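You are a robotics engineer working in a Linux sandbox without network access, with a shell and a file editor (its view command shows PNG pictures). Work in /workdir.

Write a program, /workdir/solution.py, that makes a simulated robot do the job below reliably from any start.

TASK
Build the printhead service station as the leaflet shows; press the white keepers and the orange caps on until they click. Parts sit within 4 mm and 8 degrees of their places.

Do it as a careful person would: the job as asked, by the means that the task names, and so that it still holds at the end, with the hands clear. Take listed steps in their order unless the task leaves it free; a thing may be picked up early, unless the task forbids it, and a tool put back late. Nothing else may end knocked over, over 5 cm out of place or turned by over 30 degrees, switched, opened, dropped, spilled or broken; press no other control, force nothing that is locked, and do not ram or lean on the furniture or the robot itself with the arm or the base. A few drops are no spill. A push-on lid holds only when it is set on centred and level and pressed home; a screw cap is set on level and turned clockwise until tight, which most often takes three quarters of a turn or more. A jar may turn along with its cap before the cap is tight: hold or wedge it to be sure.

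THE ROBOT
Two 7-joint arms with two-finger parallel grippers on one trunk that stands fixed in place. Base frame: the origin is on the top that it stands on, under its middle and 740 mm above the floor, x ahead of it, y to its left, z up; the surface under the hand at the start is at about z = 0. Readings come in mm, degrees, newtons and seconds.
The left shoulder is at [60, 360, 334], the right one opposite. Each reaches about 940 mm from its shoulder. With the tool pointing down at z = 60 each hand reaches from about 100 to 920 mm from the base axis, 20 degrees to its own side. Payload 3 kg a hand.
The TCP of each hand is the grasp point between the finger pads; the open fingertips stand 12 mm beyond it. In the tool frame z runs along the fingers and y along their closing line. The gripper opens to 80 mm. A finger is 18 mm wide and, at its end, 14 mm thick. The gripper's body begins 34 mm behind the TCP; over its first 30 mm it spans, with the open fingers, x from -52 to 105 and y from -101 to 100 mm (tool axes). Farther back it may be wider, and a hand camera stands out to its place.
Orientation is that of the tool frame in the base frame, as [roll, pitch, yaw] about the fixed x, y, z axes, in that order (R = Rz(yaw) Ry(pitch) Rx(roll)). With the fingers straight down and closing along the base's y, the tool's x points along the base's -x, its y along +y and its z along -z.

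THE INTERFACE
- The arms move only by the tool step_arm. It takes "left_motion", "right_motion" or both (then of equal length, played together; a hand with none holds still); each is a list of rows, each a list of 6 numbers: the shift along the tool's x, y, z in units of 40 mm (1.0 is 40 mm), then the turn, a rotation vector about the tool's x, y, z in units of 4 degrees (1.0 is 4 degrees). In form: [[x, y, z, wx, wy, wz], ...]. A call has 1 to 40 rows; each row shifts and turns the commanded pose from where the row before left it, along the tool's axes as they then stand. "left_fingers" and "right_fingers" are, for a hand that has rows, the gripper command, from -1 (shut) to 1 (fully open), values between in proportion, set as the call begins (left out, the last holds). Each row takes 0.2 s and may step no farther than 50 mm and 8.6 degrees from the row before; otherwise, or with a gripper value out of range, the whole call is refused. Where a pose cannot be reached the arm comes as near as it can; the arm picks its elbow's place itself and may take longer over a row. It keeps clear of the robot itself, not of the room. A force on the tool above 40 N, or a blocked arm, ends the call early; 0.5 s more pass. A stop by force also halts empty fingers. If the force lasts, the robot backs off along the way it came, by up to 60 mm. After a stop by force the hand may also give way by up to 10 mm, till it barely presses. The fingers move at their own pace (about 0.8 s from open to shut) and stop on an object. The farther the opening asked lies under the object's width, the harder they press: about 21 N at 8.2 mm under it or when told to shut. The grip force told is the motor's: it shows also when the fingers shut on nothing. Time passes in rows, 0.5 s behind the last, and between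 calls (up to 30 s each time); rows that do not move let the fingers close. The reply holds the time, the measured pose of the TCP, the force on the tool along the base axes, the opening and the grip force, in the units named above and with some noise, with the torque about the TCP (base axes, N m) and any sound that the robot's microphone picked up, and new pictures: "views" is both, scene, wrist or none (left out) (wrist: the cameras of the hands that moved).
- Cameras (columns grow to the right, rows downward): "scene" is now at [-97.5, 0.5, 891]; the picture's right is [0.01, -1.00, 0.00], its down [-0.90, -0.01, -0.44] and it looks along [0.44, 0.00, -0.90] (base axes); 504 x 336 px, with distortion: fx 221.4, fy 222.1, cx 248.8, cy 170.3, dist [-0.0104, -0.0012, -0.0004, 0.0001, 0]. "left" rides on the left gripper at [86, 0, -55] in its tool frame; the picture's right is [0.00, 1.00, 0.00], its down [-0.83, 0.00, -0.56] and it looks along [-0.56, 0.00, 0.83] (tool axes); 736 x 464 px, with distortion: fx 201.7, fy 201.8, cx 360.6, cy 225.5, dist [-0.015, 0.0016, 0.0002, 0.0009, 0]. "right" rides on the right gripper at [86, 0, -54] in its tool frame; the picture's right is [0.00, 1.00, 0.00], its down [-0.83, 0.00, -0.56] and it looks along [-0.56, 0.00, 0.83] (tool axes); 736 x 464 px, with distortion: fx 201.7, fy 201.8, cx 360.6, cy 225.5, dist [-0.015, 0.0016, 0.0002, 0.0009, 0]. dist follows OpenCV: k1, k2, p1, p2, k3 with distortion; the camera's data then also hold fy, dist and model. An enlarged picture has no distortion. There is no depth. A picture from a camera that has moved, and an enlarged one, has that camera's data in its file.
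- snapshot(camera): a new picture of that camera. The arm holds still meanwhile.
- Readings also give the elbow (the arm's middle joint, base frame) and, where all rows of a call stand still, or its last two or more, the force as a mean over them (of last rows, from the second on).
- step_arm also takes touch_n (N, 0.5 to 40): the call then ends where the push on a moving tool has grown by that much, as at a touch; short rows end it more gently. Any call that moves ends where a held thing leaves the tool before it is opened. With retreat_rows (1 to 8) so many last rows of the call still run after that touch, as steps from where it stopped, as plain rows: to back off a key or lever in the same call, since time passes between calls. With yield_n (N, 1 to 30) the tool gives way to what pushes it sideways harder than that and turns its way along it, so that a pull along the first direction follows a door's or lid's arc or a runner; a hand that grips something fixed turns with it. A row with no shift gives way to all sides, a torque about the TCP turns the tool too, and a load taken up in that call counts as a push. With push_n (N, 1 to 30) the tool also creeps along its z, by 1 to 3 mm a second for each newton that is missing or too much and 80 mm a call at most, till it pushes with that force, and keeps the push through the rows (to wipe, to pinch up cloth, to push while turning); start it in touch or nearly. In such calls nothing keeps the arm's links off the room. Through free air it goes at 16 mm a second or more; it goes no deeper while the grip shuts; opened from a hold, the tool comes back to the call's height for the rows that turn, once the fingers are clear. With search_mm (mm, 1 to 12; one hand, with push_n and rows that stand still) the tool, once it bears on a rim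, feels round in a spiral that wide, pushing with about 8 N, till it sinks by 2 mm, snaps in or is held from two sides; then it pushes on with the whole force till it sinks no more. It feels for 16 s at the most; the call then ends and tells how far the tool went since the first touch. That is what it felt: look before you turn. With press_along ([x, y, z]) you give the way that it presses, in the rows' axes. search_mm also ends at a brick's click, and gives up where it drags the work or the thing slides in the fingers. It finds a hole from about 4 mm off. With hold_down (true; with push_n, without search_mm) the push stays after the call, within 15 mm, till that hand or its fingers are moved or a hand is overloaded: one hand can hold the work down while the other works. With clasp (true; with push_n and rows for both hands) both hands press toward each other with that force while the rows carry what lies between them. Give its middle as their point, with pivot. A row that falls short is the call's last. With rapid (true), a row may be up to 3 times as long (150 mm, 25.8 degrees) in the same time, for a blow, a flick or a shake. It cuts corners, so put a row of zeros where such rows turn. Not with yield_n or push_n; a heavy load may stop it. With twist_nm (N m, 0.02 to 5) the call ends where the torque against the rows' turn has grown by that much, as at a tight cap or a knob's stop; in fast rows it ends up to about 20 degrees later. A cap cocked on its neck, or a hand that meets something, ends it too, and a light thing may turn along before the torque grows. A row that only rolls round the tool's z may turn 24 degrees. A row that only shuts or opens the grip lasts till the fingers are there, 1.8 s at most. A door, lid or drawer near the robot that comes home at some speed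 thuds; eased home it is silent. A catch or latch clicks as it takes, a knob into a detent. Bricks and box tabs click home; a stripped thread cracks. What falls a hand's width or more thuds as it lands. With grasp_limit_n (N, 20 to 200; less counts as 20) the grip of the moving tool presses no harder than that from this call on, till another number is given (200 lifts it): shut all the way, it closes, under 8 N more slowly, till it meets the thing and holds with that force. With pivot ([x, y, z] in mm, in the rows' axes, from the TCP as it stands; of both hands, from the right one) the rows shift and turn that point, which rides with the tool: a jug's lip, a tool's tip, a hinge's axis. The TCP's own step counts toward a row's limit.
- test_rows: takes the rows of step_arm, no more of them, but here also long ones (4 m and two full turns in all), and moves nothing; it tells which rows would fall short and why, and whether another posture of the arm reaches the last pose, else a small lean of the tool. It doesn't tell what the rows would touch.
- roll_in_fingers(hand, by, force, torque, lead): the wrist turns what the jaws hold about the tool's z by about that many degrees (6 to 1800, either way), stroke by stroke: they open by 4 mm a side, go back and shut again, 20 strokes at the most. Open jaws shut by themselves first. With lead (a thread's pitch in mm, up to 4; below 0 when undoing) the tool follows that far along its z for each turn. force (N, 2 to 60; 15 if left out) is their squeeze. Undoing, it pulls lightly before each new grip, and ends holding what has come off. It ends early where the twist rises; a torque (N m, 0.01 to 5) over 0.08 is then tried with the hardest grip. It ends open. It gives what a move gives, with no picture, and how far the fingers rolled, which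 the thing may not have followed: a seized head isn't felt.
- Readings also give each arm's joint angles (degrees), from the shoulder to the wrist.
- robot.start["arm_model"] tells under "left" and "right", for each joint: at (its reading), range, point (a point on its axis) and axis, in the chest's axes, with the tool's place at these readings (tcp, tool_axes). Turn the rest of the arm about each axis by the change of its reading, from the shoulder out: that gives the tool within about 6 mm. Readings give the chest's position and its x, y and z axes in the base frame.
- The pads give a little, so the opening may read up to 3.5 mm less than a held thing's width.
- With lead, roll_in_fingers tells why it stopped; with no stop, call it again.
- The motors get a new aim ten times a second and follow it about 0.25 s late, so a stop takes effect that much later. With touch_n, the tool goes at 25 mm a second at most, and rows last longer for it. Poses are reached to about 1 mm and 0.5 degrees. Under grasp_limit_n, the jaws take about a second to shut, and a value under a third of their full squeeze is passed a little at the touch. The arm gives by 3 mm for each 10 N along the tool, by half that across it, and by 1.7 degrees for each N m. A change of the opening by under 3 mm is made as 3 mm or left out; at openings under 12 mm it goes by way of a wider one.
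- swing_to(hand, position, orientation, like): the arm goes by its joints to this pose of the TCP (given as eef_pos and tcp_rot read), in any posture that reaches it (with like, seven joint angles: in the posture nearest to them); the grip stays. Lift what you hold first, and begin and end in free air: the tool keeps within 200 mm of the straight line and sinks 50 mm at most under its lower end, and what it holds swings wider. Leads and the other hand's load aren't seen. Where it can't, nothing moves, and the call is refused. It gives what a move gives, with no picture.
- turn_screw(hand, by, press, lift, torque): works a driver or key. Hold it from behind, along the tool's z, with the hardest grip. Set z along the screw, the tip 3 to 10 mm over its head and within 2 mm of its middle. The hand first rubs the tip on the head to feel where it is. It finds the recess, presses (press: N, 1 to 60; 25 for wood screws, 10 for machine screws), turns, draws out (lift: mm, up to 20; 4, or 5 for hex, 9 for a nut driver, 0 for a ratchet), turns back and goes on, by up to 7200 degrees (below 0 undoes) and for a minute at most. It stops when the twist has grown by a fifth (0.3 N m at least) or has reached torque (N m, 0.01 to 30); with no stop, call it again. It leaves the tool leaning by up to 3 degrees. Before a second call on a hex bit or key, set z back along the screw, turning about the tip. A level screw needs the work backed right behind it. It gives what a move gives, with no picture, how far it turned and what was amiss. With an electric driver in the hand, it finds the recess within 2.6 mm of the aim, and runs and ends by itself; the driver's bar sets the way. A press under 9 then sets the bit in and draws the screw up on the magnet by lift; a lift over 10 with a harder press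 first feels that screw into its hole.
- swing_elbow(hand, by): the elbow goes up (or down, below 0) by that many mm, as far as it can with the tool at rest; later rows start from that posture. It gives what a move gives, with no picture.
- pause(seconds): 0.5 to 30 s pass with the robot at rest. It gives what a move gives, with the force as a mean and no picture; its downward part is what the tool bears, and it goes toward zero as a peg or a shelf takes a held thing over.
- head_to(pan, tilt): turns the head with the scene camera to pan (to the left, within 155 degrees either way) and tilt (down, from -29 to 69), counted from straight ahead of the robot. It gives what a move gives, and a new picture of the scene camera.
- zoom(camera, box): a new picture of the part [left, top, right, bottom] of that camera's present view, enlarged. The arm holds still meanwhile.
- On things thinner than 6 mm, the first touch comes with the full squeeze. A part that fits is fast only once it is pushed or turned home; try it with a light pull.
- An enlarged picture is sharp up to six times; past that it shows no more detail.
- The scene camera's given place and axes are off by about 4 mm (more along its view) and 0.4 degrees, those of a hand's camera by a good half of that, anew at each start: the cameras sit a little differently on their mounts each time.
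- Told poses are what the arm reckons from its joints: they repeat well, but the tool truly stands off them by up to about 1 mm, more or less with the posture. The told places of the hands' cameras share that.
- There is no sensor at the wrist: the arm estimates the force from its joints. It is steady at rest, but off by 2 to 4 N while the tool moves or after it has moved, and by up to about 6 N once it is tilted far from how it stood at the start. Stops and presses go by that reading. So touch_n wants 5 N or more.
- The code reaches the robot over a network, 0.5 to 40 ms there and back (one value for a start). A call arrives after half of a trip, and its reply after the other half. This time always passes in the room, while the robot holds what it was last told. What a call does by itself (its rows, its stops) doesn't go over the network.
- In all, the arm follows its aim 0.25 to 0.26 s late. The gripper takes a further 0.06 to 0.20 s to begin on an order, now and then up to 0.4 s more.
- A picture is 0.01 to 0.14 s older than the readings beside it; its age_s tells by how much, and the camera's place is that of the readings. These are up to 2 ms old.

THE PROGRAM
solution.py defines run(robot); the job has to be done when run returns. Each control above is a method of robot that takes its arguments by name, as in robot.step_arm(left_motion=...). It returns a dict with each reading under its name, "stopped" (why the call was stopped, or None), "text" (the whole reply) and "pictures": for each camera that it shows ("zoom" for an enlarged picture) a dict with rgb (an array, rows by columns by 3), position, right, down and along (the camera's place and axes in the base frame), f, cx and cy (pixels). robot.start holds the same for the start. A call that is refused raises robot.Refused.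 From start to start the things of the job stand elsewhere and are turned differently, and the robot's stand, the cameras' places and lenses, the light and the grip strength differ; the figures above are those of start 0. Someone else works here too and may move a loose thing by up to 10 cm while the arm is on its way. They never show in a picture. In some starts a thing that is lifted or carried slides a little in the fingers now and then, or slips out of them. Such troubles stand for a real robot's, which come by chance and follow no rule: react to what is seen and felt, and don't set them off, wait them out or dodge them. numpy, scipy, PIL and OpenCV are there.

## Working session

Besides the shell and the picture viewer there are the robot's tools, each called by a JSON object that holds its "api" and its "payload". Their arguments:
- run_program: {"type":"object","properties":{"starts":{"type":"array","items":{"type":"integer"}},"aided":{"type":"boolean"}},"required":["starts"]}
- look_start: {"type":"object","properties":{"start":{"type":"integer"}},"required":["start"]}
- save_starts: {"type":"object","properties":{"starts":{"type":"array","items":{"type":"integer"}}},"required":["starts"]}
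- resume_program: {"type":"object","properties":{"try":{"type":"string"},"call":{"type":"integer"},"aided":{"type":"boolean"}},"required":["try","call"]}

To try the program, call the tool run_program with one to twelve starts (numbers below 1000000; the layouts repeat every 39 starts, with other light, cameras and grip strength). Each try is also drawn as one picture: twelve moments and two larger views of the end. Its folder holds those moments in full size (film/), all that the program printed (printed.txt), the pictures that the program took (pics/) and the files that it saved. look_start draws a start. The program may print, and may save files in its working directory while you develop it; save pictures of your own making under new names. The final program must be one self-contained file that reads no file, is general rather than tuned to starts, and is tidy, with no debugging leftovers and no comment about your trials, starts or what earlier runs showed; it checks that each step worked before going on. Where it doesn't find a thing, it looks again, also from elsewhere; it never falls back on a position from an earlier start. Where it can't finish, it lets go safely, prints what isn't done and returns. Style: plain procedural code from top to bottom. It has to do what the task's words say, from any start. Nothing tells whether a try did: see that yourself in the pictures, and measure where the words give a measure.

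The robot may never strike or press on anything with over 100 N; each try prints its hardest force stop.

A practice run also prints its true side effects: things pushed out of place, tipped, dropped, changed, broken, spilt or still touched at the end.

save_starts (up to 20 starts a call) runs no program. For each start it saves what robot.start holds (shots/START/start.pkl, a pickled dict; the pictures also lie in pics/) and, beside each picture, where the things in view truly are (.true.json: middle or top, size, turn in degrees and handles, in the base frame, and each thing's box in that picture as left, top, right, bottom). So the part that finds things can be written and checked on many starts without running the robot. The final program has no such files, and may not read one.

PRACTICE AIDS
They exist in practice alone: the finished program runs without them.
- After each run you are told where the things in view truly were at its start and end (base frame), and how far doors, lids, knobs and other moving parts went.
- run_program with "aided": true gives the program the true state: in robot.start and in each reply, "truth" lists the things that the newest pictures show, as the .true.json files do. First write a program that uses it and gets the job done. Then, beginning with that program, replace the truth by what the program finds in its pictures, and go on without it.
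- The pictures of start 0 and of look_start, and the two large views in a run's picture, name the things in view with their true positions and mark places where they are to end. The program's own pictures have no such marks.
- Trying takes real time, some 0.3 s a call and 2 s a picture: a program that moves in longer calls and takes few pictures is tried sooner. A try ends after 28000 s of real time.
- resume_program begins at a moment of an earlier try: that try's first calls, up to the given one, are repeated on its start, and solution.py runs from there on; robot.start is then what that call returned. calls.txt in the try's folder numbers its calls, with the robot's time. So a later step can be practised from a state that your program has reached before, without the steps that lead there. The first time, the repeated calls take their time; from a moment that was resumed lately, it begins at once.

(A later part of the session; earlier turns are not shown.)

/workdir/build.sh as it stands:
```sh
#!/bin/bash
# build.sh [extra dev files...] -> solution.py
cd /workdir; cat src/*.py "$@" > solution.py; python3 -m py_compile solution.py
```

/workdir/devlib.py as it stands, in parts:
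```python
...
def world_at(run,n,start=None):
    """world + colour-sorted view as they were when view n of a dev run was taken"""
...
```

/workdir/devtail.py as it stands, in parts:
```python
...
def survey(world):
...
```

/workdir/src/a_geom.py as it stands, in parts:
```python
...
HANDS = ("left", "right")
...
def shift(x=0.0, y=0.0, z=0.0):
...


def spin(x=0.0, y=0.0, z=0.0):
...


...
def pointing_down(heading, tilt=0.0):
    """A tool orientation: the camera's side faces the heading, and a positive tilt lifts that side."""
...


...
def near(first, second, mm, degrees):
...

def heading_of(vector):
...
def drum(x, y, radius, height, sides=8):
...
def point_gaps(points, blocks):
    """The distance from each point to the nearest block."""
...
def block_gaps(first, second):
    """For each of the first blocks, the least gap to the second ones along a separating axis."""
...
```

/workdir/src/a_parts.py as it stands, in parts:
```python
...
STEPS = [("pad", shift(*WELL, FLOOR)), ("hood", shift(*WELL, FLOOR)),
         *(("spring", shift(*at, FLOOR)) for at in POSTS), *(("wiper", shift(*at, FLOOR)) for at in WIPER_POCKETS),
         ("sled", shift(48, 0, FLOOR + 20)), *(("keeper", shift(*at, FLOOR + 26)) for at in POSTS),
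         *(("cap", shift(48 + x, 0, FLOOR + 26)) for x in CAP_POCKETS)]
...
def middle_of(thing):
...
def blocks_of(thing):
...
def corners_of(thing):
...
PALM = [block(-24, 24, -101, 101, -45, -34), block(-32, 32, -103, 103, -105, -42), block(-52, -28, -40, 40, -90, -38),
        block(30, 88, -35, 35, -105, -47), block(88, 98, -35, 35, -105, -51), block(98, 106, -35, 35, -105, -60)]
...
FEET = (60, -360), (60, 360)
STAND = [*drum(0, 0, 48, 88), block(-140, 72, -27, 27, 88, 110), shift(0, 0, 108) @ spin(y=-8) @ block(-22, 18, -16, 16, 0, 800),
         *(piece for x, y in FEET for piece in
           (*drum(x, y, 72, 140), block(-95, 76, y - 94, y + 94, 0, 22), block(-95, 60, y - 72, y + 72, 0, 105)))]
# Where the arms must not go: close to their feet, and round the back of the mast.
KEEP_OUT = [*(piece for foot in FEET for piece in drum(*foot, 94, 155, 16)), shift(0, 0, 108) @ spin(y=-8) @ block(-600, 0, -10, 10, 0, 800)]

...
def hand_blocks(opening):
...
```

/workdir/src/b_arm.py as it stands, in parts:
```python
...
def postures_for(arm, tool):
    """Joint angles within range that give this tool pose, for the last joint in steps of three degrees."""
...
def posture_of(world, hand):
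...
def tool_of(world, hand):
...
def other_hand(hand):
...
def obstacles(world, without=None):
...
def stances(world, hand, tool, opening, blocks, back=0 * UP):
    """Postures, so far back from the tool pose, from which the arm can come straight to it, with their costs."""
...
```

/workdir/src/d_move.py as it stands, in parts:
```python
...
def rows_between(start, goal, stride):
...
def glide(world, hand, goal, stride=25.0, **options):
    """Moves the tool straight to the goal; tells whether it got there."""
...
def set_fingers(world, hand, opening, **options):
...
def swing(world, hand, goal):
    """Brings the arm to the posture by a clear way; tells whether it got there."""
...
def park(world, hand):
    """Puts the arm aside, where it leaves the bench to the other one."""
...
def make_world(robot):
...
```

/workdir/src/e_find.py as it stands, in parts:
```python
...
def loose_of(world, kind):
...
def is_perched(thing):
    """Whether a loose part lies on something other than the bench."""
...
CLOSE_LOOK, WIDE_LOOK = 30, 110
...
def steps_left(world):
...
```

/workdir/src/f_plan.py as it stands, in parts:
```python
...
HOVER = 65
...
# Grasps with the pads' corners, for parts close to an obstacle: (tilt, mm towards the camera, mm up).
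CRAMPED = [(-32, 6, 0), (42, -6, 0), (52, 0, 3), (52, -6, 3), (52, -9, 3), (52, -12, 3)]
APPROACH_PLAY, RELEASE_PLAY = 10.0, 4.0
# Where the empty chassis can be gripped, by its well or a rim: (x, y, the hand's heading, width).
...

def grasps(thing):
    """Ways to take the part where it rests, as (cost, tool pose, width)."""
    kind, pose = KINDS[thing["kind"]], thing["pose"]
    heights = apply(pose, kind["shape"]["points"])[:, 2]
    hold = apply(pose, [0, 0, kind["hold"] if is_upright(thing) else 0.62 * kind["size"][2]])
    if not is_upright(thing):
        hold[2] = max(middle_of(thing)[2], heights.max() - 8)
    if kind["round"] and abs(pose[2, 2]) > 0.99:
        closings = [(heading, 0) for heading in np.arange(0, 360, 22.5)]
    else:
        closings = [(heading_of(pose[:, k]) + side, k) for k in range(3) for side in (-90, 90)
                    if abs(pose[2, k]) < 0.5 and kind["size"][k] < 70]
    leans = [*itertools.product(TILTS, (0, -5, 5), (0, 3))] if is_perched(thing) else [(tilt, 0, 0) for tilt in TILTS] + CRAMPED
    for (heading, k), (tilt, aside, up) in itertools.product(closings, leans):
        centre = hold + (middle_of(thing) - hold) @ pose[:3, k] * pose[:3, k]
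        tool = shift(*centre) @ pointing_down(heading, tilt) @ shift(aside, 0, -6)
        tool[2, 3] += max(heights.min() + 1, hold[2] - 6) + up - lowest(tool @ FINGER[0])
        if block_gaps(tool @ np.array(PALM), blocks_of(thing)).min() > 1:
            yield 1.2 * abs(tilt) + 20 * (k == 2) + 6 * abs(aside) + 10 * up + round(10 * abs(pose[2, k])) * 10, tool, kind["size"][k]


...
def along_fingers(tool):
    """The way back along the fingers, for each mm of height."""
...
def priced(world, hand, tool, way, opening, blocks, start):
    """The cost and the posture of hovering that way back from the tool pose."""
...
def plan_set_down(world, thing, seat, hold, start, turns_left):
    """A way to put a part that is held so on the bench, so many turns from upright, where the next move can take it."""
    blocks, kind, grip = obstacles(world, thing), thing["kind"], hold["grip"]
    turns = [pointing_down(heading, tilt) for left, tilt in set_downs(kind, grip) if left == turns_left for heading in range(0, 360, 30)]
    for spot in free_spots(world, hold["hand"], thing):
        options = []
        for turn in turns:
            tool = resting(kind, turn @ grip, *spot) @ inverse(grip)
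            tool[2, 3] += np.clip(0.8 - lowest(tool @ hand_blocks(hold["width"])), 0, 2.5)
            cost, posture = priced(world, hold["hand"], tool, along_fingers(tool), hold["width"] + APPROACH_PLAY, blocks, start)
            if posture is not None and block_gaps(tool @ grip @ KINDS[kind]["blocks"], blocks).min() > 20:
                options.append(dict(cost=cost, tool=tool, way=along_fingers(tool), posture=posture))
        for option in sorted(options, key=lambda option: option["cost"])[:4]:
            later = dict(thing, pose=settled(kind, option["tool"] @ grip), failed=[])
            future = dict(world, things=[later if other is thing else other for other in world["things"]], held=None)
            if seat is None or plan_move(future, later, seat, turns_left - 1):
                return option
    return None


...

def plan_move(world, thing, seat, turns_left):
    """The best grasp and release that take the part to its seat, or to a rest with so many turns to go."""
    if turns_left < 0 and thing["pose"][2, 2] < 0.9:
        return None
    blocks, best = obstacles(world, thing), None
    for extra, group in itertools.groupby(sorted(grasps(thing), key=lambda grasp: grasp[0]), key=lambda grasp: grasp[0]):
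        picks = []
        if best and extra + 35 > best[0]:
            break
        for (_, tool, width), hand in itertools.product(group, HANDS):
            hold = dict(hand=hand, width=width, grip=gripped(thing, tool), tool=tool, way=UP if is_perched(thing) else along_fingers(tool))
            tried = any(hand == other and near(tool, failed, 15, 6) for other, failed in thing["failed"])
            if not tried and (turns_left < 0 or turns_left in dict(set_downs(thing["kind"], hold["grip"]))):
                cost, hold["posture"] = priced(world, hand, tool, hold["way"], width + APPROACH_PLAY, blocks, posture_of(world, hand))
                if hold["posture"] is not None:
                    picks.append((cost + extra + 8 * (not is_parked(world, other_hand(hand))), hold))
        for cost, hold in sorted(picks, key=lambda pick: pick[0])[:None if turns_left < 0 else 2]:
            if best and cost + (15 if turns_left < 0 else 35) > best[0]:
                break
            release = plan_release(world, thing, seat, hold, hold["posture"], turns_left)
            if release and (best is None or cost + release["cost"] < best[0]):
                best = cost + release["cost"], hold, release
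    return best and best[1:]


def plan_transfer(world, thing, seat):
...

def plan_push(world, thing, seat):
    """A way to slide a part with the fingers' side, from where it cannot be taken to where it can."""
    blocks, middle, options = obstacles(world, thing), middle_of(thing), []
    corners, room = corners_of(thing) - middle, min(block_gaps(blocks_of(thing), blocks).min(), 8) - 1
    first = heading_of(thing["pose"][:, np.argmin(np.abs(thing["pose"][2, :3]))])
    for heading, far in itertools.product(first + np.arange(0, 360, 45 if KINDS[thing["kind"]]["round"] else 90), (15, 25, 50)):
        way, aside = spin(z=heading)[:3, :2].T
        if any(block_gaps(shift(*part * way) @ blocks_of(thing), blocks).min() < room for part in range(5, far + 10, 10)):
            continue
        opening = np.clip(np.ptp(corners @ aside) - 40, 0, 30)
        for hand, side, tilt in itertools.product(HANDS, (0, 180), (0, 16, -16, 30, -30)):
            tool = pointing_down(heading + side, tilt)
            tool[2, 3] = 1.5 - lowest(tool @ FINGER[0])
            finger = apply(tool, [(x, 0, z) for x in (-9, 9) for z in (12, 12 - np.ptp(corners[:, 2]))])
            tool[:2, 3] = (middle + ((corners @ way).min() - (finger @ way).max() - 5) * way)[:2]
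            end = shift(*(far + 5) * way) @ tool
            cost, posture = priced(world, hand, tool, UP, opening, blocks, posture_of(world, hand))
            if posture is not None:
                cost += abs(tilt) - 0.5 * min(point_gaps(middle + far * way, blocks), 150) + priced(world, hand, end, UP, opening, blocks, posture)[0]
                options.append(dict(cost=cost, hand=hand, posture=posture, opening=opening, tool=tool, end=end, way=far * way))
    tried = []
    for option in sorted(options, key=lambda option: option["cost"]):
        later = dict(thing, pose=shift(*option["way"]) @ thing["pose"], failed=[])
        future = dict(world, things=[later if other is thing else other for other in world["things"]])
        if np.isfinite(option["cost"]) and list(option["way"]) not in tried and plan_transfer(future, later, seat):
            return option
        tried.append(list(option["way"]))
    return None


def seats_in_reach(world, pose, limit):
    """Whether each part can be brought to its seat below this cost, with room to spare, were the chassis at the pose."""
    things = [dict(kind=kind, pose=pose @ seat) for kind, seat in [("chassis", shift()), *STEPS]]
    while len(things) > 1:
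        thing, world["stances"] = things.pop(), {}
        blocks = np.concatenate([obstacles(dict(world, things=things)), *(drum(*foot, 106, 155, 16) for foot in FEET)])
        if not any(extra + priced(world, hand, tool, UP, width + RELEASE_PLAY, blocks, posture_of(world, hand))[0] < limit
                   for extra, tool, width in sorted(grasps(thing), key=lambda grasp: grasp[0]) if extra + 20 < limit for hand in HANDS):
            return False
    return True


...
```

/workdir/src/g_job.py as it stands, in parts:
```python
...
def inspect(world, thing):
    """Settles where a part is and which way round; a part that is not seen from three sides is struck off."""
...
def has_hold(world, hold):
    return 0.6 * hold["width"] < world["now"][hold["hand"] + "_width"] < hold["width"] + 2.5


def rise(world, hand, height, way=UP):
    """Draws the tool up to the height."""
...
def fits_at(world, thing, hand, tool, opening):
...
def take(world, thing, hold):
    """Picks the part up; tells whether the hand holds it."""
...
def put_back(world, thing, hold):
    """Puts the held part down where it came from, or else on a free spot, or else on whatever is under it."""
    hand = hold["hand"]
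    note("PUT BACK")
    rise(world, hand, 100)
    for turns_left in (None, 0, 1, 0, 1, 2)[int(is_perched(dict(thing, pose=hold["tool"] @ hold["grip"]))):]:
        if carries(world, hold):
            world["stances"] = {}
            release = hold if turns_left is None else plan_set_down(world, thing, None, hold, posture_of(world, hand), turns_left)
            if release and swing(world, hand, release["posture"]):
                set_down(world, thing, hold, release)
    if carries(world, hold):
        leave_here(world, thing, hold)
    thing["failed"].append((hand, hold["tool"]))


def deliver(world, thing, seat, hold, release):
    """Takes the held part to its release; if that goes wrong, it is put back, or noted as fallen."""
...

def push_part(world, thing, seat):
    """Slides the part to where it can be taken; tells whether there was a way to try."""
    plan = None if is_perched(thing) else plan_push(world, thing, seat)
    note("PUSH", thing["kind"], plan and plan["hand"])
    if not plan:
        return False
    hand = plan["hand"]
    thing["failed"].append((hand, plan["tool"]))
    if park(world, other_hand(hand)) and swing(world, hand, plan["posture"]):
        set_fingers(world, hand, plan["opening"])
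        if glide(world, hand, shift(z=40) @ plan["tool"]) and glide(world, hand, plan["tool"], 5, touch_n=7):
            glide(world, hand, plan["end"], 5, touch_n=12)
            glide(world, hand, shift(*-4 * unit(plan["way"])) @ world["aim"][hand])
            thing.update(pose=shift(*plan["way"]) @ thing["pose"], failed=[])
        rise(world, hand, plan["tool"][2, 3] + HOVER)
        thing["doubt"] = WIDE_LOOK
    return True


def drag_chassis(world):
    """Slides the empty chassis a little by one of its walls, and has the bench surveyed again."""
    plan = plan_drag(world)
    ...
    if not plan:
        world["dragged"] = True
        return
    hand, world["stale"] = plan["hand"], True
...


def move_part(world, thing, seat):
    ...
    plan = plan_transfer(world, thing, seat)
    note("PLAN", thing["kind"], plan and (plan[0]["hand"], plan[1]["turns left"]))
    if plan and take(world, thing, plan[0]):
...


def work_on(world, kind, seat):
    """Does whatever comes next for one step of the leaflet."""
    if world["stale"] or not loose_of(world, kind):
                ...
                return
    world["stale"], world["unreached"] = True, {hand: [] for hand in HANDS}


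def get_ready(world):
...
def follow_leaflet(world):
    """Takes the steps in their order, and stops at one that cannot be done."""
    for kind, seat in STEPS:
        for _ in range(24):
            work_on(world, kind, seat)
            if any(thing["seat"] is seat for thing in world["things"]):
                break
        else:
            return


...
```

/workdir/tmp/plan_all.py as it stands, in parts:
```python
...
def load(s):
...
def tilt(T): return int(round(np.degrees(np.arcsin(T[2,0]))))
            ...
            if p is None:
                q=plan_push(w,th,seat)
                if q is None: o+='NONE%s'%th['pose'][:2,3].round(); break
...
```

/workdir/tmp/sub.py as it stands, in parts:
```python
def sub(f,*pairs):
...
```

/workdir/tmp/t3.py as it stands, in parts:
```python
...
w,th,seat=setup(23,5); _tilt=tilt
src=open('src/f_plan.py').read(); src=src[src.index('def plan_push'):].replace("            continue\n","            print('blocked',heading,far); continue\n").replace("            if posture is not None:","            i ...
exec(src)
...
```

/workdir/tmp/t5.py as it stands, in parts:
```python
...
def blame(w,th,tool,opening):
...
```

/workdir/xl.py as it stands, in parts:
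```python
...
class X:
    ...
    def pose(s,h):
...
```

```bash
cd /workdir; cat > tmp/exp_why.py <<'E'

import re,pickle
def note(*a): pass
np.set_printoptions(suppress=True,linewidth=200,precision=1)
def run(robot):
    r=type('R',(),{})(); r.start=dict(robot.start); r.start['arm_model']=pickle.load(open('/workdir/shots/3/start.pkl','rb'))['arm_model'] if 'arm_model' not in robot.start else robot.start['arm_model']
    world=make_world(r); world['robot']=robot; hand='left'
    hover=tool_of(world,hand); print(hover[:3],posture_of(world,hand))
    low=shift(*-65*along_fingers(hover))@hover
    print(robot.test_rows(left_motion=rows_between(hover,low,5))['text'][:700])
    for nm,B in (('stand',STAND),('keep',KEEP_OUT)): print(nm,block_gaps(low@hand_blocks(46),np.array(B)))
    park(world,'left'); hand='right'
    for goal in ([36,-72,110,168,60,65,-84],[40,-79,110,172,74,71,-94]):
        print(swing(world,hand,np.array(goal,float)))
        hover=tool_of(world,hand); print(hover[:3],posture_of(world,hand))
        low=shift(*-65*along_fingers(hover))@hover
        print(robot.test_rows(right_motion=rows_between(hover,low,5))['text'][:700])
        for nm,B in (('stand',STAND),('keep',KEEP_OUT)): print(nm,block_gaps(low@hand_blocks(46),np.array(B)))
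E
./build.sh tmp/exp_why.py; sed -n 485,612p runs/026_start1/log.txt | grep -v "  seen \|step_ . {'[a-z]*_fingers\|view " | sed -e 's/^ *[0-9]* *\([0-9.]*\) \(s[a-z_]*\)/\1 \2/' -e 's/, / /g' -e 's/  */ /g' -e 's/F \[[^]]*\]//' -e 's/swing_to it found no way there; nothing moved//' | cut -c1-150 | head -70
```

```text
577.9 step_ r {'touch_n': 6} [344.3 46.2 18.2]  w 26.4 
581.0 step_ r [372.8 97.2 82.8]  w 38.4 
 PLAN cap ('right' -1)
583.3 swing r [314.3 148.0 152.6]  w 38.4 [ 47 25 13 111 10 60 -17]
584.9 swing r [340.1 39.7 83.9]  w 38.4 [ 51 17 4 140 -3 23 -3]
588.5 step_ r [341.8 41.9 58.6]  w 38.4 
590.6 step_ r {'touch_n': 7} [342.0 41.2 19.1]  w 38.4 
 took [ 0.43 -0.3 0.3 -0.05 -0.09 0.02] 28.0 26.4
593.9 step_ r [342.0 41.5 84.2]  w 26.4 
595.8 swing r [192.5 100.4 115.7]  w 26.4 [ 64 12 10 142 -5 27 -10]
 grip [-1.5 -0.04 0.97 -0. -0.67 -0.02] 0.69
 grip [-1.86 -0.05 1.22 -0.02 -0.67 -0.02] 0.7
 station [ 0.3 1.02 0.01 0. 0. -0.12] 0.75
598.6 step_ r [192.3 100.6 64.2]  w 26.4 
 grip [ 0.81 0.02 -0.39 0.07 0.42 -0.04] 0.7
 grip [ 0.94 0.04 -0.48 0.07 0.43 -0.03] 0.7
 station [-0.23 -0.24 0.1 0.01 0.01 0.02] 0.64
600.3 step_ r [191.3 101.0 63.8]  w 26.4 
602.2 step_ r {'touch_n': 7} [191.4 100.8 52.2]  w 27.4 stopped in row 7 (right hand): the force on the tool changed by as much as was asked; the comm
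 down [-0.56 -0.12 0.51 0.04 -0.26 -0. ]
604.6 step_ r {'touch_n': 16} [191.6 101.7 51.0]  w 27.4 heard: snap stopped in row 9 (right hand): the force on the tool changed by as much as was as
607.5 step_ r [192.1 100.6 116.1]  w 32.5 
 seated [-0.19 -0.44 0.63 1.02 -0. -0.09] 0.8
 PLAN cap None
 PUSH cap None
 PLAN cap ('right' 1)
617.4 swing r [271.8 44.5 141.1]  w 32.5 [ -4 9 62 149 -97 20 47]
REFUSED  right [102. -99. 81.] [ -29 21 84 169 -149 13 112] from [ -4 9 62 149 -97 20 47]
618.9 swing r [204.7 23.7 114.1]  w 32.5 [ -10 15 68 153 -110 16 69]
REFUSED  right [102. -99. 81.] [ -29 21 84 169 -149 13 112] from [ -10 15 68 153 -110 16 69]
620.0 swing r [254.5 24.2 129.0]  w 32.5 [ -12 14 64 150 -105 10 58]
REFUSED  right [102. -99. 81.] [ -29 21 84 169 -149 13 112] from [ -12 14 64 150 -105 10 58]
 PLAN cap None
 PUSH cap None
 PLAN cap ('right' 1)
630.0 swing r [282.0 4.2 144.6]  w 32.5 [ -8 -2 62 159 -41 6 16]
REFUSED  right [102. -99. 81.] [ 14 -18 88 171 142 17 -122] from [ -8 -2 62 159 -41 6 16]
632.9 swing r [216.6 -35.5 111.8]  w 32.5 [ 3 -6 68 164 41 15 -30]
REFUSED  right [102. -99. 81.] [ 14 -18 88 171 142 17 -122] from [ 3 -6 68 164 41 15 -30]
634.9 swing r [192.6 -22.8 125.4]  w 32.5 [ 2 -15 81 163 86 15 -70]
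REFUSED  right [102. -99. 81.] [ 14 -18 88 171 142 17 -122] from [ 2 -15 81 163 86 15 -70]
 PLAN cap None
 PUSH cap None
 PLAN cap None
 PUSH cap None
 SURVEY
646.2 swing r [350.1 -399.4 399.8]  w 32.5 [ -4 -36 -2 140 -3 94 -5]
651.1 swing r [349.8 -120.8 399.9]  w 79.6 [ 29 -23 4 130 12 89 31]
654.7 swing r [430.2 -519.4 330.6]  w 79.6 [-19 -25 -4 145 -2 60 -2]
657.3 swing l [350.1 400.4 400.0]  w 80.0 [ -4 -36 -2 140 -3 95 -5]
659.8 swing l [349.9 119.5 400.3]  w 80.0 [ 29 -23 4 130 12 89 31]
 PLAN cap ('right' 1)
674.4 swing l [429.6 520.3 330.3]  w 80.0 [-19 -25 -4 145 -2 60 -2]
678.0 swing r [539.3 -95.7 240.3]  w 79.6 [ -21 2 54 139 -101 34 57]
REFUSED  right [ 103. -100. 81.] [ -33 27 81 171 -142 17 97] from [ -21 2 54 139 -101 34 57]
679.4 swing r [458.7 -61.8 159.6]  w 79.6 [ -31 14 66 145 -122 30 56]
REFUSED  right [ 103. -100. 81.] [ -33 27 81 171 -142 17 97] from [ -31 14 66 145 -122 30 56]
681.1 swing r [416.0 -117.9 110.2]  w 79.6 [ -39 18 66 151 -142 23 86]
REFUSED  right [ 103. -100. 81.] [ -33 27 81 171 -142 17 97] from [ -39 18 66 151 -142 23 86]
 PLAN cap None
 PUSH cap None
 PLAN cap ('right' 1)
REFUSED  right [ 103. -100. 81.] [ 15 -18 88 171 141 18 -122] from [ -39 18 66 151 -142 23 86]
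692.2 swing r [360.1 -144.7 113.9]  w 79.6 [-27 -4 63 162 -54 19 22]
REFUSED  right [ 103. -100. 81.] [ 15 -18 88 171 141 18 -122] from [-27 -4 63 162 -54 19 22]
693.8 swing r [344.3 -101.5 141.5]  w 79.6 [-21 -13 72 158 -25 29 4]
REFUSED  right [ 103. -100. 81.] [ 15 -18 88 171 141 18 -122] from [-21 -13 72 158 -25 29 4]
 PLAN cap None
 PUSH cap None
 PLAN cap None
```

{"api": "resume_program", "payload": {"try": "026_start3", "call": 181, "aided": true}}

```text
start 3: the program ran to its end; ended at 325 s after 9 calls; force stops 0; side effects: none; picture: runs/028_start3/film.png
truly, at the start (base frame, mm): station chassis middle [241.0, -59.0, 21.0], turned 178.0 degrees; waste ink pad middle [373.0, 62.0, 14.0], turned -83.0 degrees; spittoon hood middle [298.0, 254.0, 17.0], turned 160.0 degrees; nozzle wiper middle [414.0, 383.0, 16.0], turned -75.0 degrees; nozzle wiper middle [341.0, 165.0, 16.0], turned -85.0 degrees; sled spring middle [451.0, 163.0, 10.0], turned 82.0 degrees; sled spring middle [272.0, 119.0, 10.0], turned 127.0 degrees; cap sled middle [153.0, -202.0, 6.0], turned 152.0 degrees; post keeper middle [232.0, 57.0, 7.0], turned 75.0 degrees; post keeper middle [193.0, -130.0, 7.0], turned -155.0 degrees; nozzle cap middle [255.0, -193.0, 7.0], turned -133.0 degrees; nozzle cap middle [216.0, 113.0, 7.0], turned -8.0 degrees; nozzle cap middle [282.0, -376.0, 7.0], turned -56.0 degrees; nozzle cap middle [461.0, -43.0, 7.0], turned -34.0 degrees; leaflet middle [610.0, 25.0, 133.0], turned -90.0 degrees; pack of surface wipes middle [601.0, 445.0, 27.0], turned -83.0 degrees
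truly, at the end (base frame, mm): station chassis middle [244.0, -59.0, 21.0], turned 178.0 degrees; waste ink pad middle [330.0, -62.0, 20.0], turned -2.0 degrees; spittoon hood middle [331.0, -62.0, 23.0], turned 178.0 degrees; nozzle wiper middle [280.0, -76.0, 22.0], turned 178.0 degrees; nozzle wiper middle [281.0, -44.0, 22.0], turned 178.0 degrees; sled spring middle [149.0, -55.0, 16.0], turned -100.0 degrees; sled spring middle [244.0, -59.0, 16.0], turned 170.0 degrees; cap sled middle [147.0, -183.0, 6.0], turned 152.0 degrees; post keeper middle [232.0, 57.0, 7.0], turned 75.0 degrees; post keeper middle [193.0, -130.0, 7.0], turned -155.0 degrees; nozzle cap middle [255.0, -193.0, 7.0], turned -133.0 degrees; nozzle cap middle [216.0, 113.0, 7.0], turned -8.0 degrees; nozzle cap middle [282.0, -376.0, 7.0], turned -56.0 degrees; nozzle cap middle [461.0, -43.0, 7.0], turned -34.0 degrees; pack of surface wipes middle [601.0, 445.0, 27.0], turned -83.0 degrees
[[   0.7   -0.5    0.5  105.5]
 [  -0.4   -0.9   -0.3 -160.9]
 [   0.6   -0.    -0.8   81.1]] [ 32.9  37.9  57.4 132.8 -96.5  56.  -47.3]
left hand would fall short: row 13, 14, 15, 16 (row 13: the arm would meet the robot's body; short by 5.0 mm and 0.0 degrees; no clear posture reaches the last pose from here; it does with the tool turned by [-7.0, -13.0, 0.0] degrees about the base axes)
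stand [ 69.1  56.7  56.  129.6 125.1 108.   16.5  16.2  70.3  72.9  84.1  84.1]
keep [ 63.9  53.4  50.9 124.4 133.  132.4   2.3   0.1  67.7  66.2  66.2  66.2]
True
[[   0.6   -0.5    0.6   95.7]
 [  -0.4   -0.9   -0.3 -151.9]
 [   0.7   -0.    -0.7   82.1]] [ 34.6 -67.3 109.3 168.6  56.8  60.9 -81.6]
every row is in reach
stand [ 73.   60.4  59.8 133.5 128.1 109.9  16.7  19.6  73.6  76.3  86.8  86.8]
keep [ 67.8  57.6  54.7 128.3 136.5 136.2   6.1   4.   71.4  69.   68.9  68.8]
True
[[   0.7   -0.5    0.5  104.1]
 [  -0.4   -0.9   -0.3 -158.8]
 [   0.6    0.    -0.8   81.2]] [ 38.3 -73.9 109.1 172.3  71.1  66.  -92.5]
right hand would fall short: row 15, 16 (row 15: the arm would meet the robot's body; short by 4.0 mm and 0.0 degrees; no clear posture reaches the last pose from here; it does with the tool turned by [-7.0, -13.0, 0.0] degrees about the base axes)
stand [ 70.1  57.8  57.2 130.6 121.9 105.1  18.6  17.5  72.5  74.9  85.7  85.7]
keep [ 65.1  55.3  52.2 125.6 134.3 133.7   3.8   1.6  69.   67.7  67.8  67.8]
```

```bash
cd /workdir; cat > tmp/t14.py <<'E'
exec(open('/workdir/tmp/t5.py').read())
run='runs/026_start1'; n=max(int(f[-7:-4]) for f in glob.glob(run+'/v*.pkl'))
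w,v=world_at(run,n); w['stances']={}
for h in HANDS: w['now'][h+'_joint angles']=w['other posture'][other_hand(h)]
th=loose_of(w,'cap')[0]; print(th['pose'],th['doubt'])
b=obstacles(w,th)
for extra,tool,width in sorted(grasps(th),key=lambda g:(g[2],round(heading_of(g[1][:,0])),g[0])):
    pr=[priced(w,h,tool,along_fingers(tool),width+10,b,posture_of(w,h))[0] for h in HANDS]
    print(width,round(heading_of(tool[:,0])),tilt(tool),round(extra),blame(w,th,tool,width+10),'|',blame(w,th,shift(*65*along_fingers(tool))@tool,width+10),np.round(pr),[len(postures_for(w['arms'][h],tool)) for h in HANDS])
E
python3 tmp/t14.py | awk 'NR<6 || $6>-4'
```

```text
[[  0.     0.04  -1.   113.22]
 [ -0.     1.     0.04 -68.94]
 [  1.    -0.    -0.     6.5 ]
 [  0.     0.     0.     1.  ]] 0
18.0 -92 0 20 stand/7 -15.5 | stand/8 6.0 [inf inf] [38, 17]
18.0 -92 -16 39 stand/7 -1.0 | stand/8 25.8 [inf inf] [37, 107]
18.0 -92 -24 49 stand/7 6.8 | keep/11 27.3 [inf 58.] [38, 112]
18.0 -92 -32 58 hood/5 9.9 | keep/11 8.9 [inf inf] [39, 95]
18.0 -92 -32 94 chassis/3 13.2 | keep/11 3.9 [inf inf] [39, 88]
18.0 88 16 39 stand/9 -1.1 | hood/0 33.6 [inf inf] [55, 117]
18.0 88 24 49 stand/9 -1.1 | hood/0 40.0 [inf inf] [56, 109]
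18.0 88 34 61 stand/9 -1.1 | hood/0 51.2 [inf inf] [57, 57]
18.0 88 42 70 stand/9 10.3 | keep/8 36.9 [inf inf] [57, 0]
18.0 88 42 106 chassis/0 13.2 | keep/8 32.4 [inf inf] [56, 0]
18.0 88 52 112 chassis/0 13.2 | keep/8 7.4 [inf inf] [57, 69]
18.0 88 52 148 chassis/0 13.2 | keep/8 3.7 [inf inf] [57, 72]
18.0 88 52 166 chassis/0 13.2 | keep/8 1.9 [inf inf] [57, 74]
18.0 88 52 184 chassis/0 13.2 | keep/8 0.0 [inf inf] [57, 77]
28.0 -2 0 0 stand/8 -0.5 | stand/8 6.0 [inf inf] [58, 18]
28.0 -2 -8 10 stand/8 -0.1 | stand/8 13.2 [inf inf] [59, 21]
28.0 -2 -16 19 hood/9 -3.9 | stand/8 23.5 [inf inf] [63, 38]
28.0 178 16 19 hood/8 -2.6 | stand/11 28.8 [inf inf] [62, 30]
```

```bash
cd /workdir; cp -r src tmp/src_1700; python3 - <<'E'
exec(open('tmp/sub.py').read())
sub('a_parts.py','drum(*foot, 94, 155, 16)','drum(*foot, 99, 155, 16)')
sub('f_plan.py','''CRAMPED = [(-32, 6, 0), (42, -6, 0), (52, 0, 3), (52, -6, 3), (52, -9, 3), (52, -12, 3)]
''','''CRAMPED = [(-32, 6, 0), (42, -6, 0), (52, 0, 3), (52, -6, 3), (55, -3, 6), (55, -6, 6), (55, -9, 6)]
# How far the fingers may be turned from a part's faces, to lift it out of a place where they cannot be square to them.
ASKEW = (15, -15, 30, -30)
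''','''def grasps(thing):
    """Ways to take the part where it rests, as (cost, tool pose, width)."""''','''def grasps(thing, skews=(0,)):
    """Ways to take the part where it rests, as (cost, tool pose, width), the cheapest first."""''',
'''    for (heading, k), (tilt, aside, up) in itertools.product(closings, leans):
''','''    options = []
    for (heading, k), (tilt, aside, up), skew in itertools.product(closings, leans, skews):
        across_it = np.ptp(corners_of(thing) @ spin(z=heading)[:3, 0])
        width = kind["size"][k] * np.cos(np.radians(skew)) + min(across_it, 40) * np.sin(np.radians(abs(skew)))
''','''pointing_down(heading, tilt) @ shift(aside, 0, -6)''','''pointing_down(heading + skew, tilt) @ shift(aside, 0, -6)''',
'''        if block_gaps(tool @ np.array(PALM), blocks_of(thing)).min() > 1:
            yield 1.2 * abs(tilt) + 20 * (k == 2) + 6 * abs(aside) + 10 * up + round(10 * abs(pose[2, k])) * 10, tool, kind["size"][k]
''','''        if width < 70 and block_gaps(tool @ np.array(PALM), blocks_of(thing)).min() > 1:
            cost = 1.2 * abs(tilt) + 20 * (k == 2) + 6 * abs(aside) + 10 * up + round(10 * abs(pose[2, k])) * 10 + abs(skew)
            options.append((cost, tool, width))
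    return sorted(options, key=lambda option: option[0])
''',''' for side in (-90, 90)
                    if abs(pose[2, k]) < 0.5 and kind["size"][k] < 70]''',''' for side in (-90, 90) if abs(pose[2, k]) < 0.5 and kind["size"][k] < 70]''',
'def plan_move(world, thing, seat, turns_left):','def plan_move(world, thing, seat, turns_left, skews=(0,)):',
'itertools.groupby(sorted(grasps(thing), key=lambda grasp: grasp[0]), key=','itertools.groupby(grasps(thing, skews), key=',
'near(tool, failed, 15, 6)','near(tool, failed, 15 if is_perched(thing) else 2.5, 6)',
'''    world["stances"] = {}
    return next(filter(None, (plan_move(world, thing, seat, turns_left) for turns_left in range(-(seat is not None), 3))), None)
''','''    """The move that brings the part nearest to its seat, or else one that just lifts it out to a free spot."""
    world["stances"] = {}
    plans = (plan_move(world, thing, seat, turns_left) for turns_left in range(-(seat is not None), 3))
    return next(filter(None, plans), None) or plan_move(world, thing, None, round(1 - thing["pose"][2, 2]), ASKEW)
''','in sorted(grasps(thing), key=lambda grasp: grasp[0]) if extra','in grasps(thing) if extra')
sub('g_job.py','0.6 * hold["width"] <','0.45 * hold["width"] <',
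'''    """Does whatever comes next for one step of the leaflet."""''','''    """Does whatever comes next for one step of the leaflet."""''',
'''    world["stale"], world["unreached"] = True, {hand: [] for hand in HANDS}
''','''    world["stale"], world["unreached"] = True, {hand: [] for hand in HANDS}
    world["dead ends"] += 1
''','''    for kind, seat in STEPS:
        for _ in range(24):
            work_on(world, kind, seat)
            if any(thing["seat"] is seat for thing in world["things"]):
                break
        else:
            return
''','''    for kind, seat in steps_left(world):
        world["dead ends"] = 0
        for attempt in itertools.count():
            if attempt == 40 or world["dead ends"] == 4:
                return
            work_on(world, kind, seat)
            if any(thing["seat"] is seat for thing in world["things"]):
                break
''','''note("PLAN", thing["kind"], plan and (plan[0]["hand"], plan[1]["turns left"]))''','''note("PLAN", thing["kind"], plan and (plan[0]["hand"], plan[1]["turns left"], round(float(plan[0]["width"]))))''')
E
cat >> devtail.py <<'E'
def in_reach(world, hand, goal):
    t=world["robot"].test_rows(**{hand + "_motion": rows_between(world["aim"][hand], goal, 25)[:40]})["text"]
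    if "fall short" in t: note('UNREACHABLE',t[:200])
    return "fall short" not in t
E
cat > tmp/t15.py <<'E'
exec(open('/workdir/tmp/t5.py').read())
def show(p): return p and (p[0]['hand'],round(p[0]['width']),tilt(p[0]['tool']),round(heading_of(p[0]['tool'][:,0])),p[0]['tool'][:3,3],p[0]['posture'].round(),p[1]['turns left'])
for run,kind,n,st in (('runs/026_start1','cap',None,12),('runs/026_start22','cap',None,12),('runs/026_start3','sled',35,6)):
    n=n or max(int(f[-7:-4]) for f in glob.glob(run+'/v*.pkl'))
    w,v=world_at(run,n)
    for h in HANDS: w['now'][h+'_joint angles']=w['other posture'][other_hand(h)]
    th=loose_of(w,kind)[0]; print(run,middle_of(th))
    for k in range(4):
        t0=time.time(); p=plan_transfer(w,th,STEPS[st][1]); print('  ',show(p),round(time.time()-t0),p and blame(w,th,p[0]['tool'],p[0]['width']+10),flush=True)
        if not p: break
        th['failed'].append((p[0]['hand'],p[0]['tool']))
E
python3 tmp/t15.py
```

```text
runs/026_start1 [104.22 -68.59   6.5 ]
   ('right', 18, -24, -92, array([104.13, -71.02,  15.62]), array([ -33.,   27.,   81.,  171., -142.,   17.,   97.]), 1) 4 stand/7 6.8
   ('left', 33, -8, -32, array([102.77, -68.95,  14.14]), array([  2.,  52.,  72., 140., -64.,  50., -89.]), 1) 3 hood/6 4.7
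   ('left', 25, -8, -77, array([104.41, -69.4 ,  14.14]), array([   3.,   60.,   75.,  137.,  -70.,   64., -128.]), 1) 4 hood/5 3.9
   ('left', 25, -16, -77, array([104.59, -70.2 ,  15.02]), array([  12.,   51.,   69.,  131.,  -54.,   63., -137.]), 1) 5 hood/5 3.9
runs/026_start22 [ 164.85 -385.55    6.5 ]
   None 4 None
runs/026_start3 [ 151.53 -201.44    5.5 ]
   ('left', 51, 24, -178, array([ 153.97, -201.35,   15.62]), array([ 36.,  37.,  38., 117.,   1.,  40.,  70.]), 0) 3 keep/7 1.3
   ('left', 51, -24, 2, array([ 153.97, -201.35,   15.62]), array([  26.,   43.,   47.,  117.,  -12.,   41., -101.]), 0) 3 keep/7 1.3
   ('left', 51, 34, -178, array([ 154.88, -201.31,   15.98]), array([ 40.,  38.,  30., 112.,  18.,  49.,  55.]), 0) 3 keep/7 10.7
   ('right', 51, 34, -178, array([ 154.88, -201.31,   15.98]), array([ 19.,  -4.,  20., 170.,  29.,  46.,  10.]), 0) 3 keep/7 10.7
```

```bash
cd /workdir; sed -e 's/026_start1/026_start22/' -e 's/sorted(grasps(th),/sorted(grasps(th,(0,15,-15)),/' tmp/t14.py > tmp/t14b.py; python3 tmp/t14b.py | awk 'NR<5 || $6>-5'
```

```text
[[  -0.      0.33   -0.94  173.34]
 [  -0.      0.94    0.33 -388.54]
 [   1.      0.     -0.      6.5 ]
 [   0.      0.      0.      1.  ]] 0
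28.0 161 55 144 keep/10 -2.5 | hood/6 85.8 [inf inf] [0, 71]
28.0 161 55 162 keep/10 -0.8 | hood/6 86.8 [inf inf] [0, 73]
28.0 161 55 180 keep/10 0.9 | hood/6 87.9 [inf inf] [0, 73]
31.704665947939283 176 55 159 keep/10 -3.6 | hood/7 44.3 [inf inf] [0, 72]
31.704665947939283 176 55 177 keep/10 -1.9 | hood/7 44.3 [inf inf] [0, 72]
31.704665947939283 176 55 195 keep/10 -0.2 | hood/7 44.8 [inf inf] [0, 72]
```

```bash
cd /workdir; cat > tmp/t16.py <<'E'
exec(open('/workdir/tmp/t5.py').read())
A=[];B=[]
for s in range(26):
    w=load(s)
    for t in w['things']:
        m=middle_of(t)[:2]
        A.append((round(min(np.linalg.norm(m-f) for f in FEET)),s,t['kind'],m.round().tolist())); B.append((round(np.linalg.norm(m)),s,t['kind'],m.round().tolist()))
print(*sorted(A)[:12],sep='\n'); print(); print(*sorted(B)[:8],sep='\n'); print(len(A))
E
python3 tmp/t16.py
```

```text
(108, 22, 'cap', [165.0, -386.0])
(116, 23, 'cap', [154.0, -428.0])
(143, 16, 'cap', [80.0, -218.0])
(143, 20, 'cap', [202.0, -344.0])
(144, 7, 'cap', [160.0, -257.0])
(149, 16, 'hood', [208.0, 380.0])
(151, 2, 'wiper', [19.0, 215.0])
(154, 21, 'wiper', [194.0, 285.0])
(156, 2, 'spring', [184.0, 266.0])
(161, 9, 'cap', [216.0, -319.0])
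(161, 21, 'pad', [210.0, 418.0])
(163, 2, 'keeper', [61.0, -197.0])

(113, 23, 'hood', [112.0, -17.0])
(117, 19, 'pad', [107.0, -47.0])
(121, 13, 'spring', [117.0, 30.0])
(125, 1, 'cap', [104.0, -69.0])
(128, 0, 'sled', [121.0, 42.0])
(132, 16, 'keeper', [129.0, 27.0])
(133, 9, 'hood', [101.0, 87.0])
(140, 24, 'wiper', [65.0, 124.0])
364
```

```bash
cd /workdir; python3 - <<'E'
exec(open('tmp/sub.py').read())
s=open('src/f_plan.py').read()
a=s.index('def plan_push'); b=s.index('def seats_in_reach')
s=s[:a]+'''def plan_slide(world, thing, seat):
    """A way to slide a part under the shut fingertips, from where it cannot be taken to where it can."""
    blocks, top = obstacles(world, thing), np.r_[middle_of(thing)[:2], corners_of(thing)[:, 2].max()]
    room, presses, world["stances"] = min(block_gaps(blocks_of(thing), blocks).min(), 8) - 1, [], {}
    for hand, heading, tilt in itertools.product(HANDS, range(0, 360, 15), (0, 16, -16, 32, -32, 45, 58)):
        tool = shift(*top) @ pointing_down(heading, tilt) @ shift(9 * np.sign(tilt), 0, -12)
        cost, posture = priced(world, hand, tool, along_fingers(tool), 0, blocks, posture_of(world, hand))
        if posture is not None and not has_failed(thing, hand, tool):
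            presses.append(dict(cost=cost + abs(tilt), hand=hand, posture=posture, tool=tool))
    ways = [far * spin(z=heading)[:3, 0] for heading in range(0, 360, 30) for far in (20, 40, 60)]
    ways = [way for way in ways if all(block_gaps(shift(*part * way) @ blocks_of(thing), blocks).min() > room for part in np.linspace(0.2, 1, 5))]
    for way in sorted(ways, key=lambda way: -point_gaps(top + way, blocks))[:12]:
        later = dict(thing, pose=shift(*way) @ thing["pose"], failed=[])
        for press in sorted(presses, key=lambda press: press["cost"])[:6]:
            if all(len(stances(world, press["hand"], shift(*part * way) @ press["tool"], 0, blocks)[1]) for part in (0.5, 1)):
                if plan_transfer(dict(world, things=[later if other is thing else other for other in world["things"]]), later, seat):
                    return dict(press, way=way)
                break
    return None


'''+s[b:]
open('src/f_plan.py','w').write(s)
sub('f_plan.py','''def plan_move(world''','''def has_failed(thing, hand, tool):
    return any(hand == other and near(tool, failed, 15 if is_perched(thing) else 2.5, 6) for other, failed in thing["failed"])


def plan_move(world''','''            tried = any(hand == other and near(tool, failed, 15 if is_perched(thing) else 2.5, 6) for other, failed in thing["failed"])
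            if not tried and (''','''            if not has_failed(thing, hand, tool) and (''',''', (52, -6, 3), (55, -3, 6), (55, -6, 6), (55, -9, 6)]''',''', (52, -6, 3)]''')
s=open('src/g_job.py').read()
a=s.index('def push_part'); b=s.index('def drag_chassis')
s=s[:a]+'''def slide_part(world, thing, seat):
    """Slides the part under the fingertips to where it can be taken; tells whether there was a way to try."""
    plan = None if is_perched(thing) else plan_slide(world, thing, seat)
    note("SLIDE", thing["kind"], plan and (plan["hand"], plan["way"], plan["tool"][:3, 0]))
    if not plan:
        return False
    hand, tool, back = plan["hand"], plan["tool"], along_fingers(plan["tool"])
    thing["failed"].append((hand, tool))
    if park(world, other_hand(hand)) and swing(world, hand, plan["posture"]) and fits_at(world, thing, hand, tool, 0):
        set_fingers(world, hand, 0)
        if glide(world, hand, shift(*12 * back) @ tool, 15):
            glide(world, hand, shift(z=-4) @ tool, 2, touch_n=6)
            glide(world, hand, shift(*plan["way"]) @ world["aim"][hand], 2.5, push_n=6, press_along=(-tool[2, :3]).tolist())
            thing.update(pose=shift(*plan["way"]) @ thing["pose"], failed=[], doubt=WIDE_LOOK)
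        rise(world, hand, tool[2, 3] + HOVER, back)
    return True


'''+s[b:]
s=s.replace('push_part','slide_part')
open('src/g_job.py','w').write(s)
E
sed -i 's/q=plan_push(w,th,seat)/q=plan_slide(w,th,seat)/' tmp/plan_all.py
cat > tmp/exp_slide.py <<'E'

import os
_S=int(os.getcwd().split('start')[-1]) if 'start' in os.getcwd() else -1
JOBS={22:[('cap',(165,-386),'slide'),('keeper',(460,-371),'slide'),('hood',(147,23),'slide')],3:[('sled',(153,-202),'askew'),('cap',(461,-43),'askew'),('wiper',(341,165),'askew')],
 1:[('cap',(104,-69),'askew'),('sled',(414,-171),'slide'),('pad',(410,293),'askew'),('hood',(292,493),'askew')],23:[('cap',(154,-428),'slide'),('wiper',(528,200),'slide'),('spring',(449,229),'slide'),('pad',(321,58),'slide')]}
def follow_leaflet(world):
    survey(world)
    for kind,at,how in JOBS[_S]:
        th=min(loose_of(world,kind),key=lambda t:np.linalg.norm(middle_of(t)[:2]-at)); note('EXP',kind,how,middle_of(th),heading_of(th['pose'][:,1]))
        if how=='slide': slide_part(world,th,None)
        else:
            world['stances']={}; plan=plan_move(world,th,None,round(1-th['pose'][2,2]),(30,-30) if kind!='pad' else (15,-15)); note('EXP plan',plan and plan[0]['width'])
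            if plan and take(world,th,plan[0]): deliver(world,th,None,*plan)
        note('EXP expected',middle_of(th),heading_of(th['pose'][:,1]),th['pose'][2,2]); th['doubt']=WIDE_LOOK; inspect(world,th); note('EXP found',middle_of(th),heading_of(th['pose'][:,1]),th['pose'][2,2])
E
./build.sh devtail.py tmp/exp_slide.py
```

```text
(no output)
```

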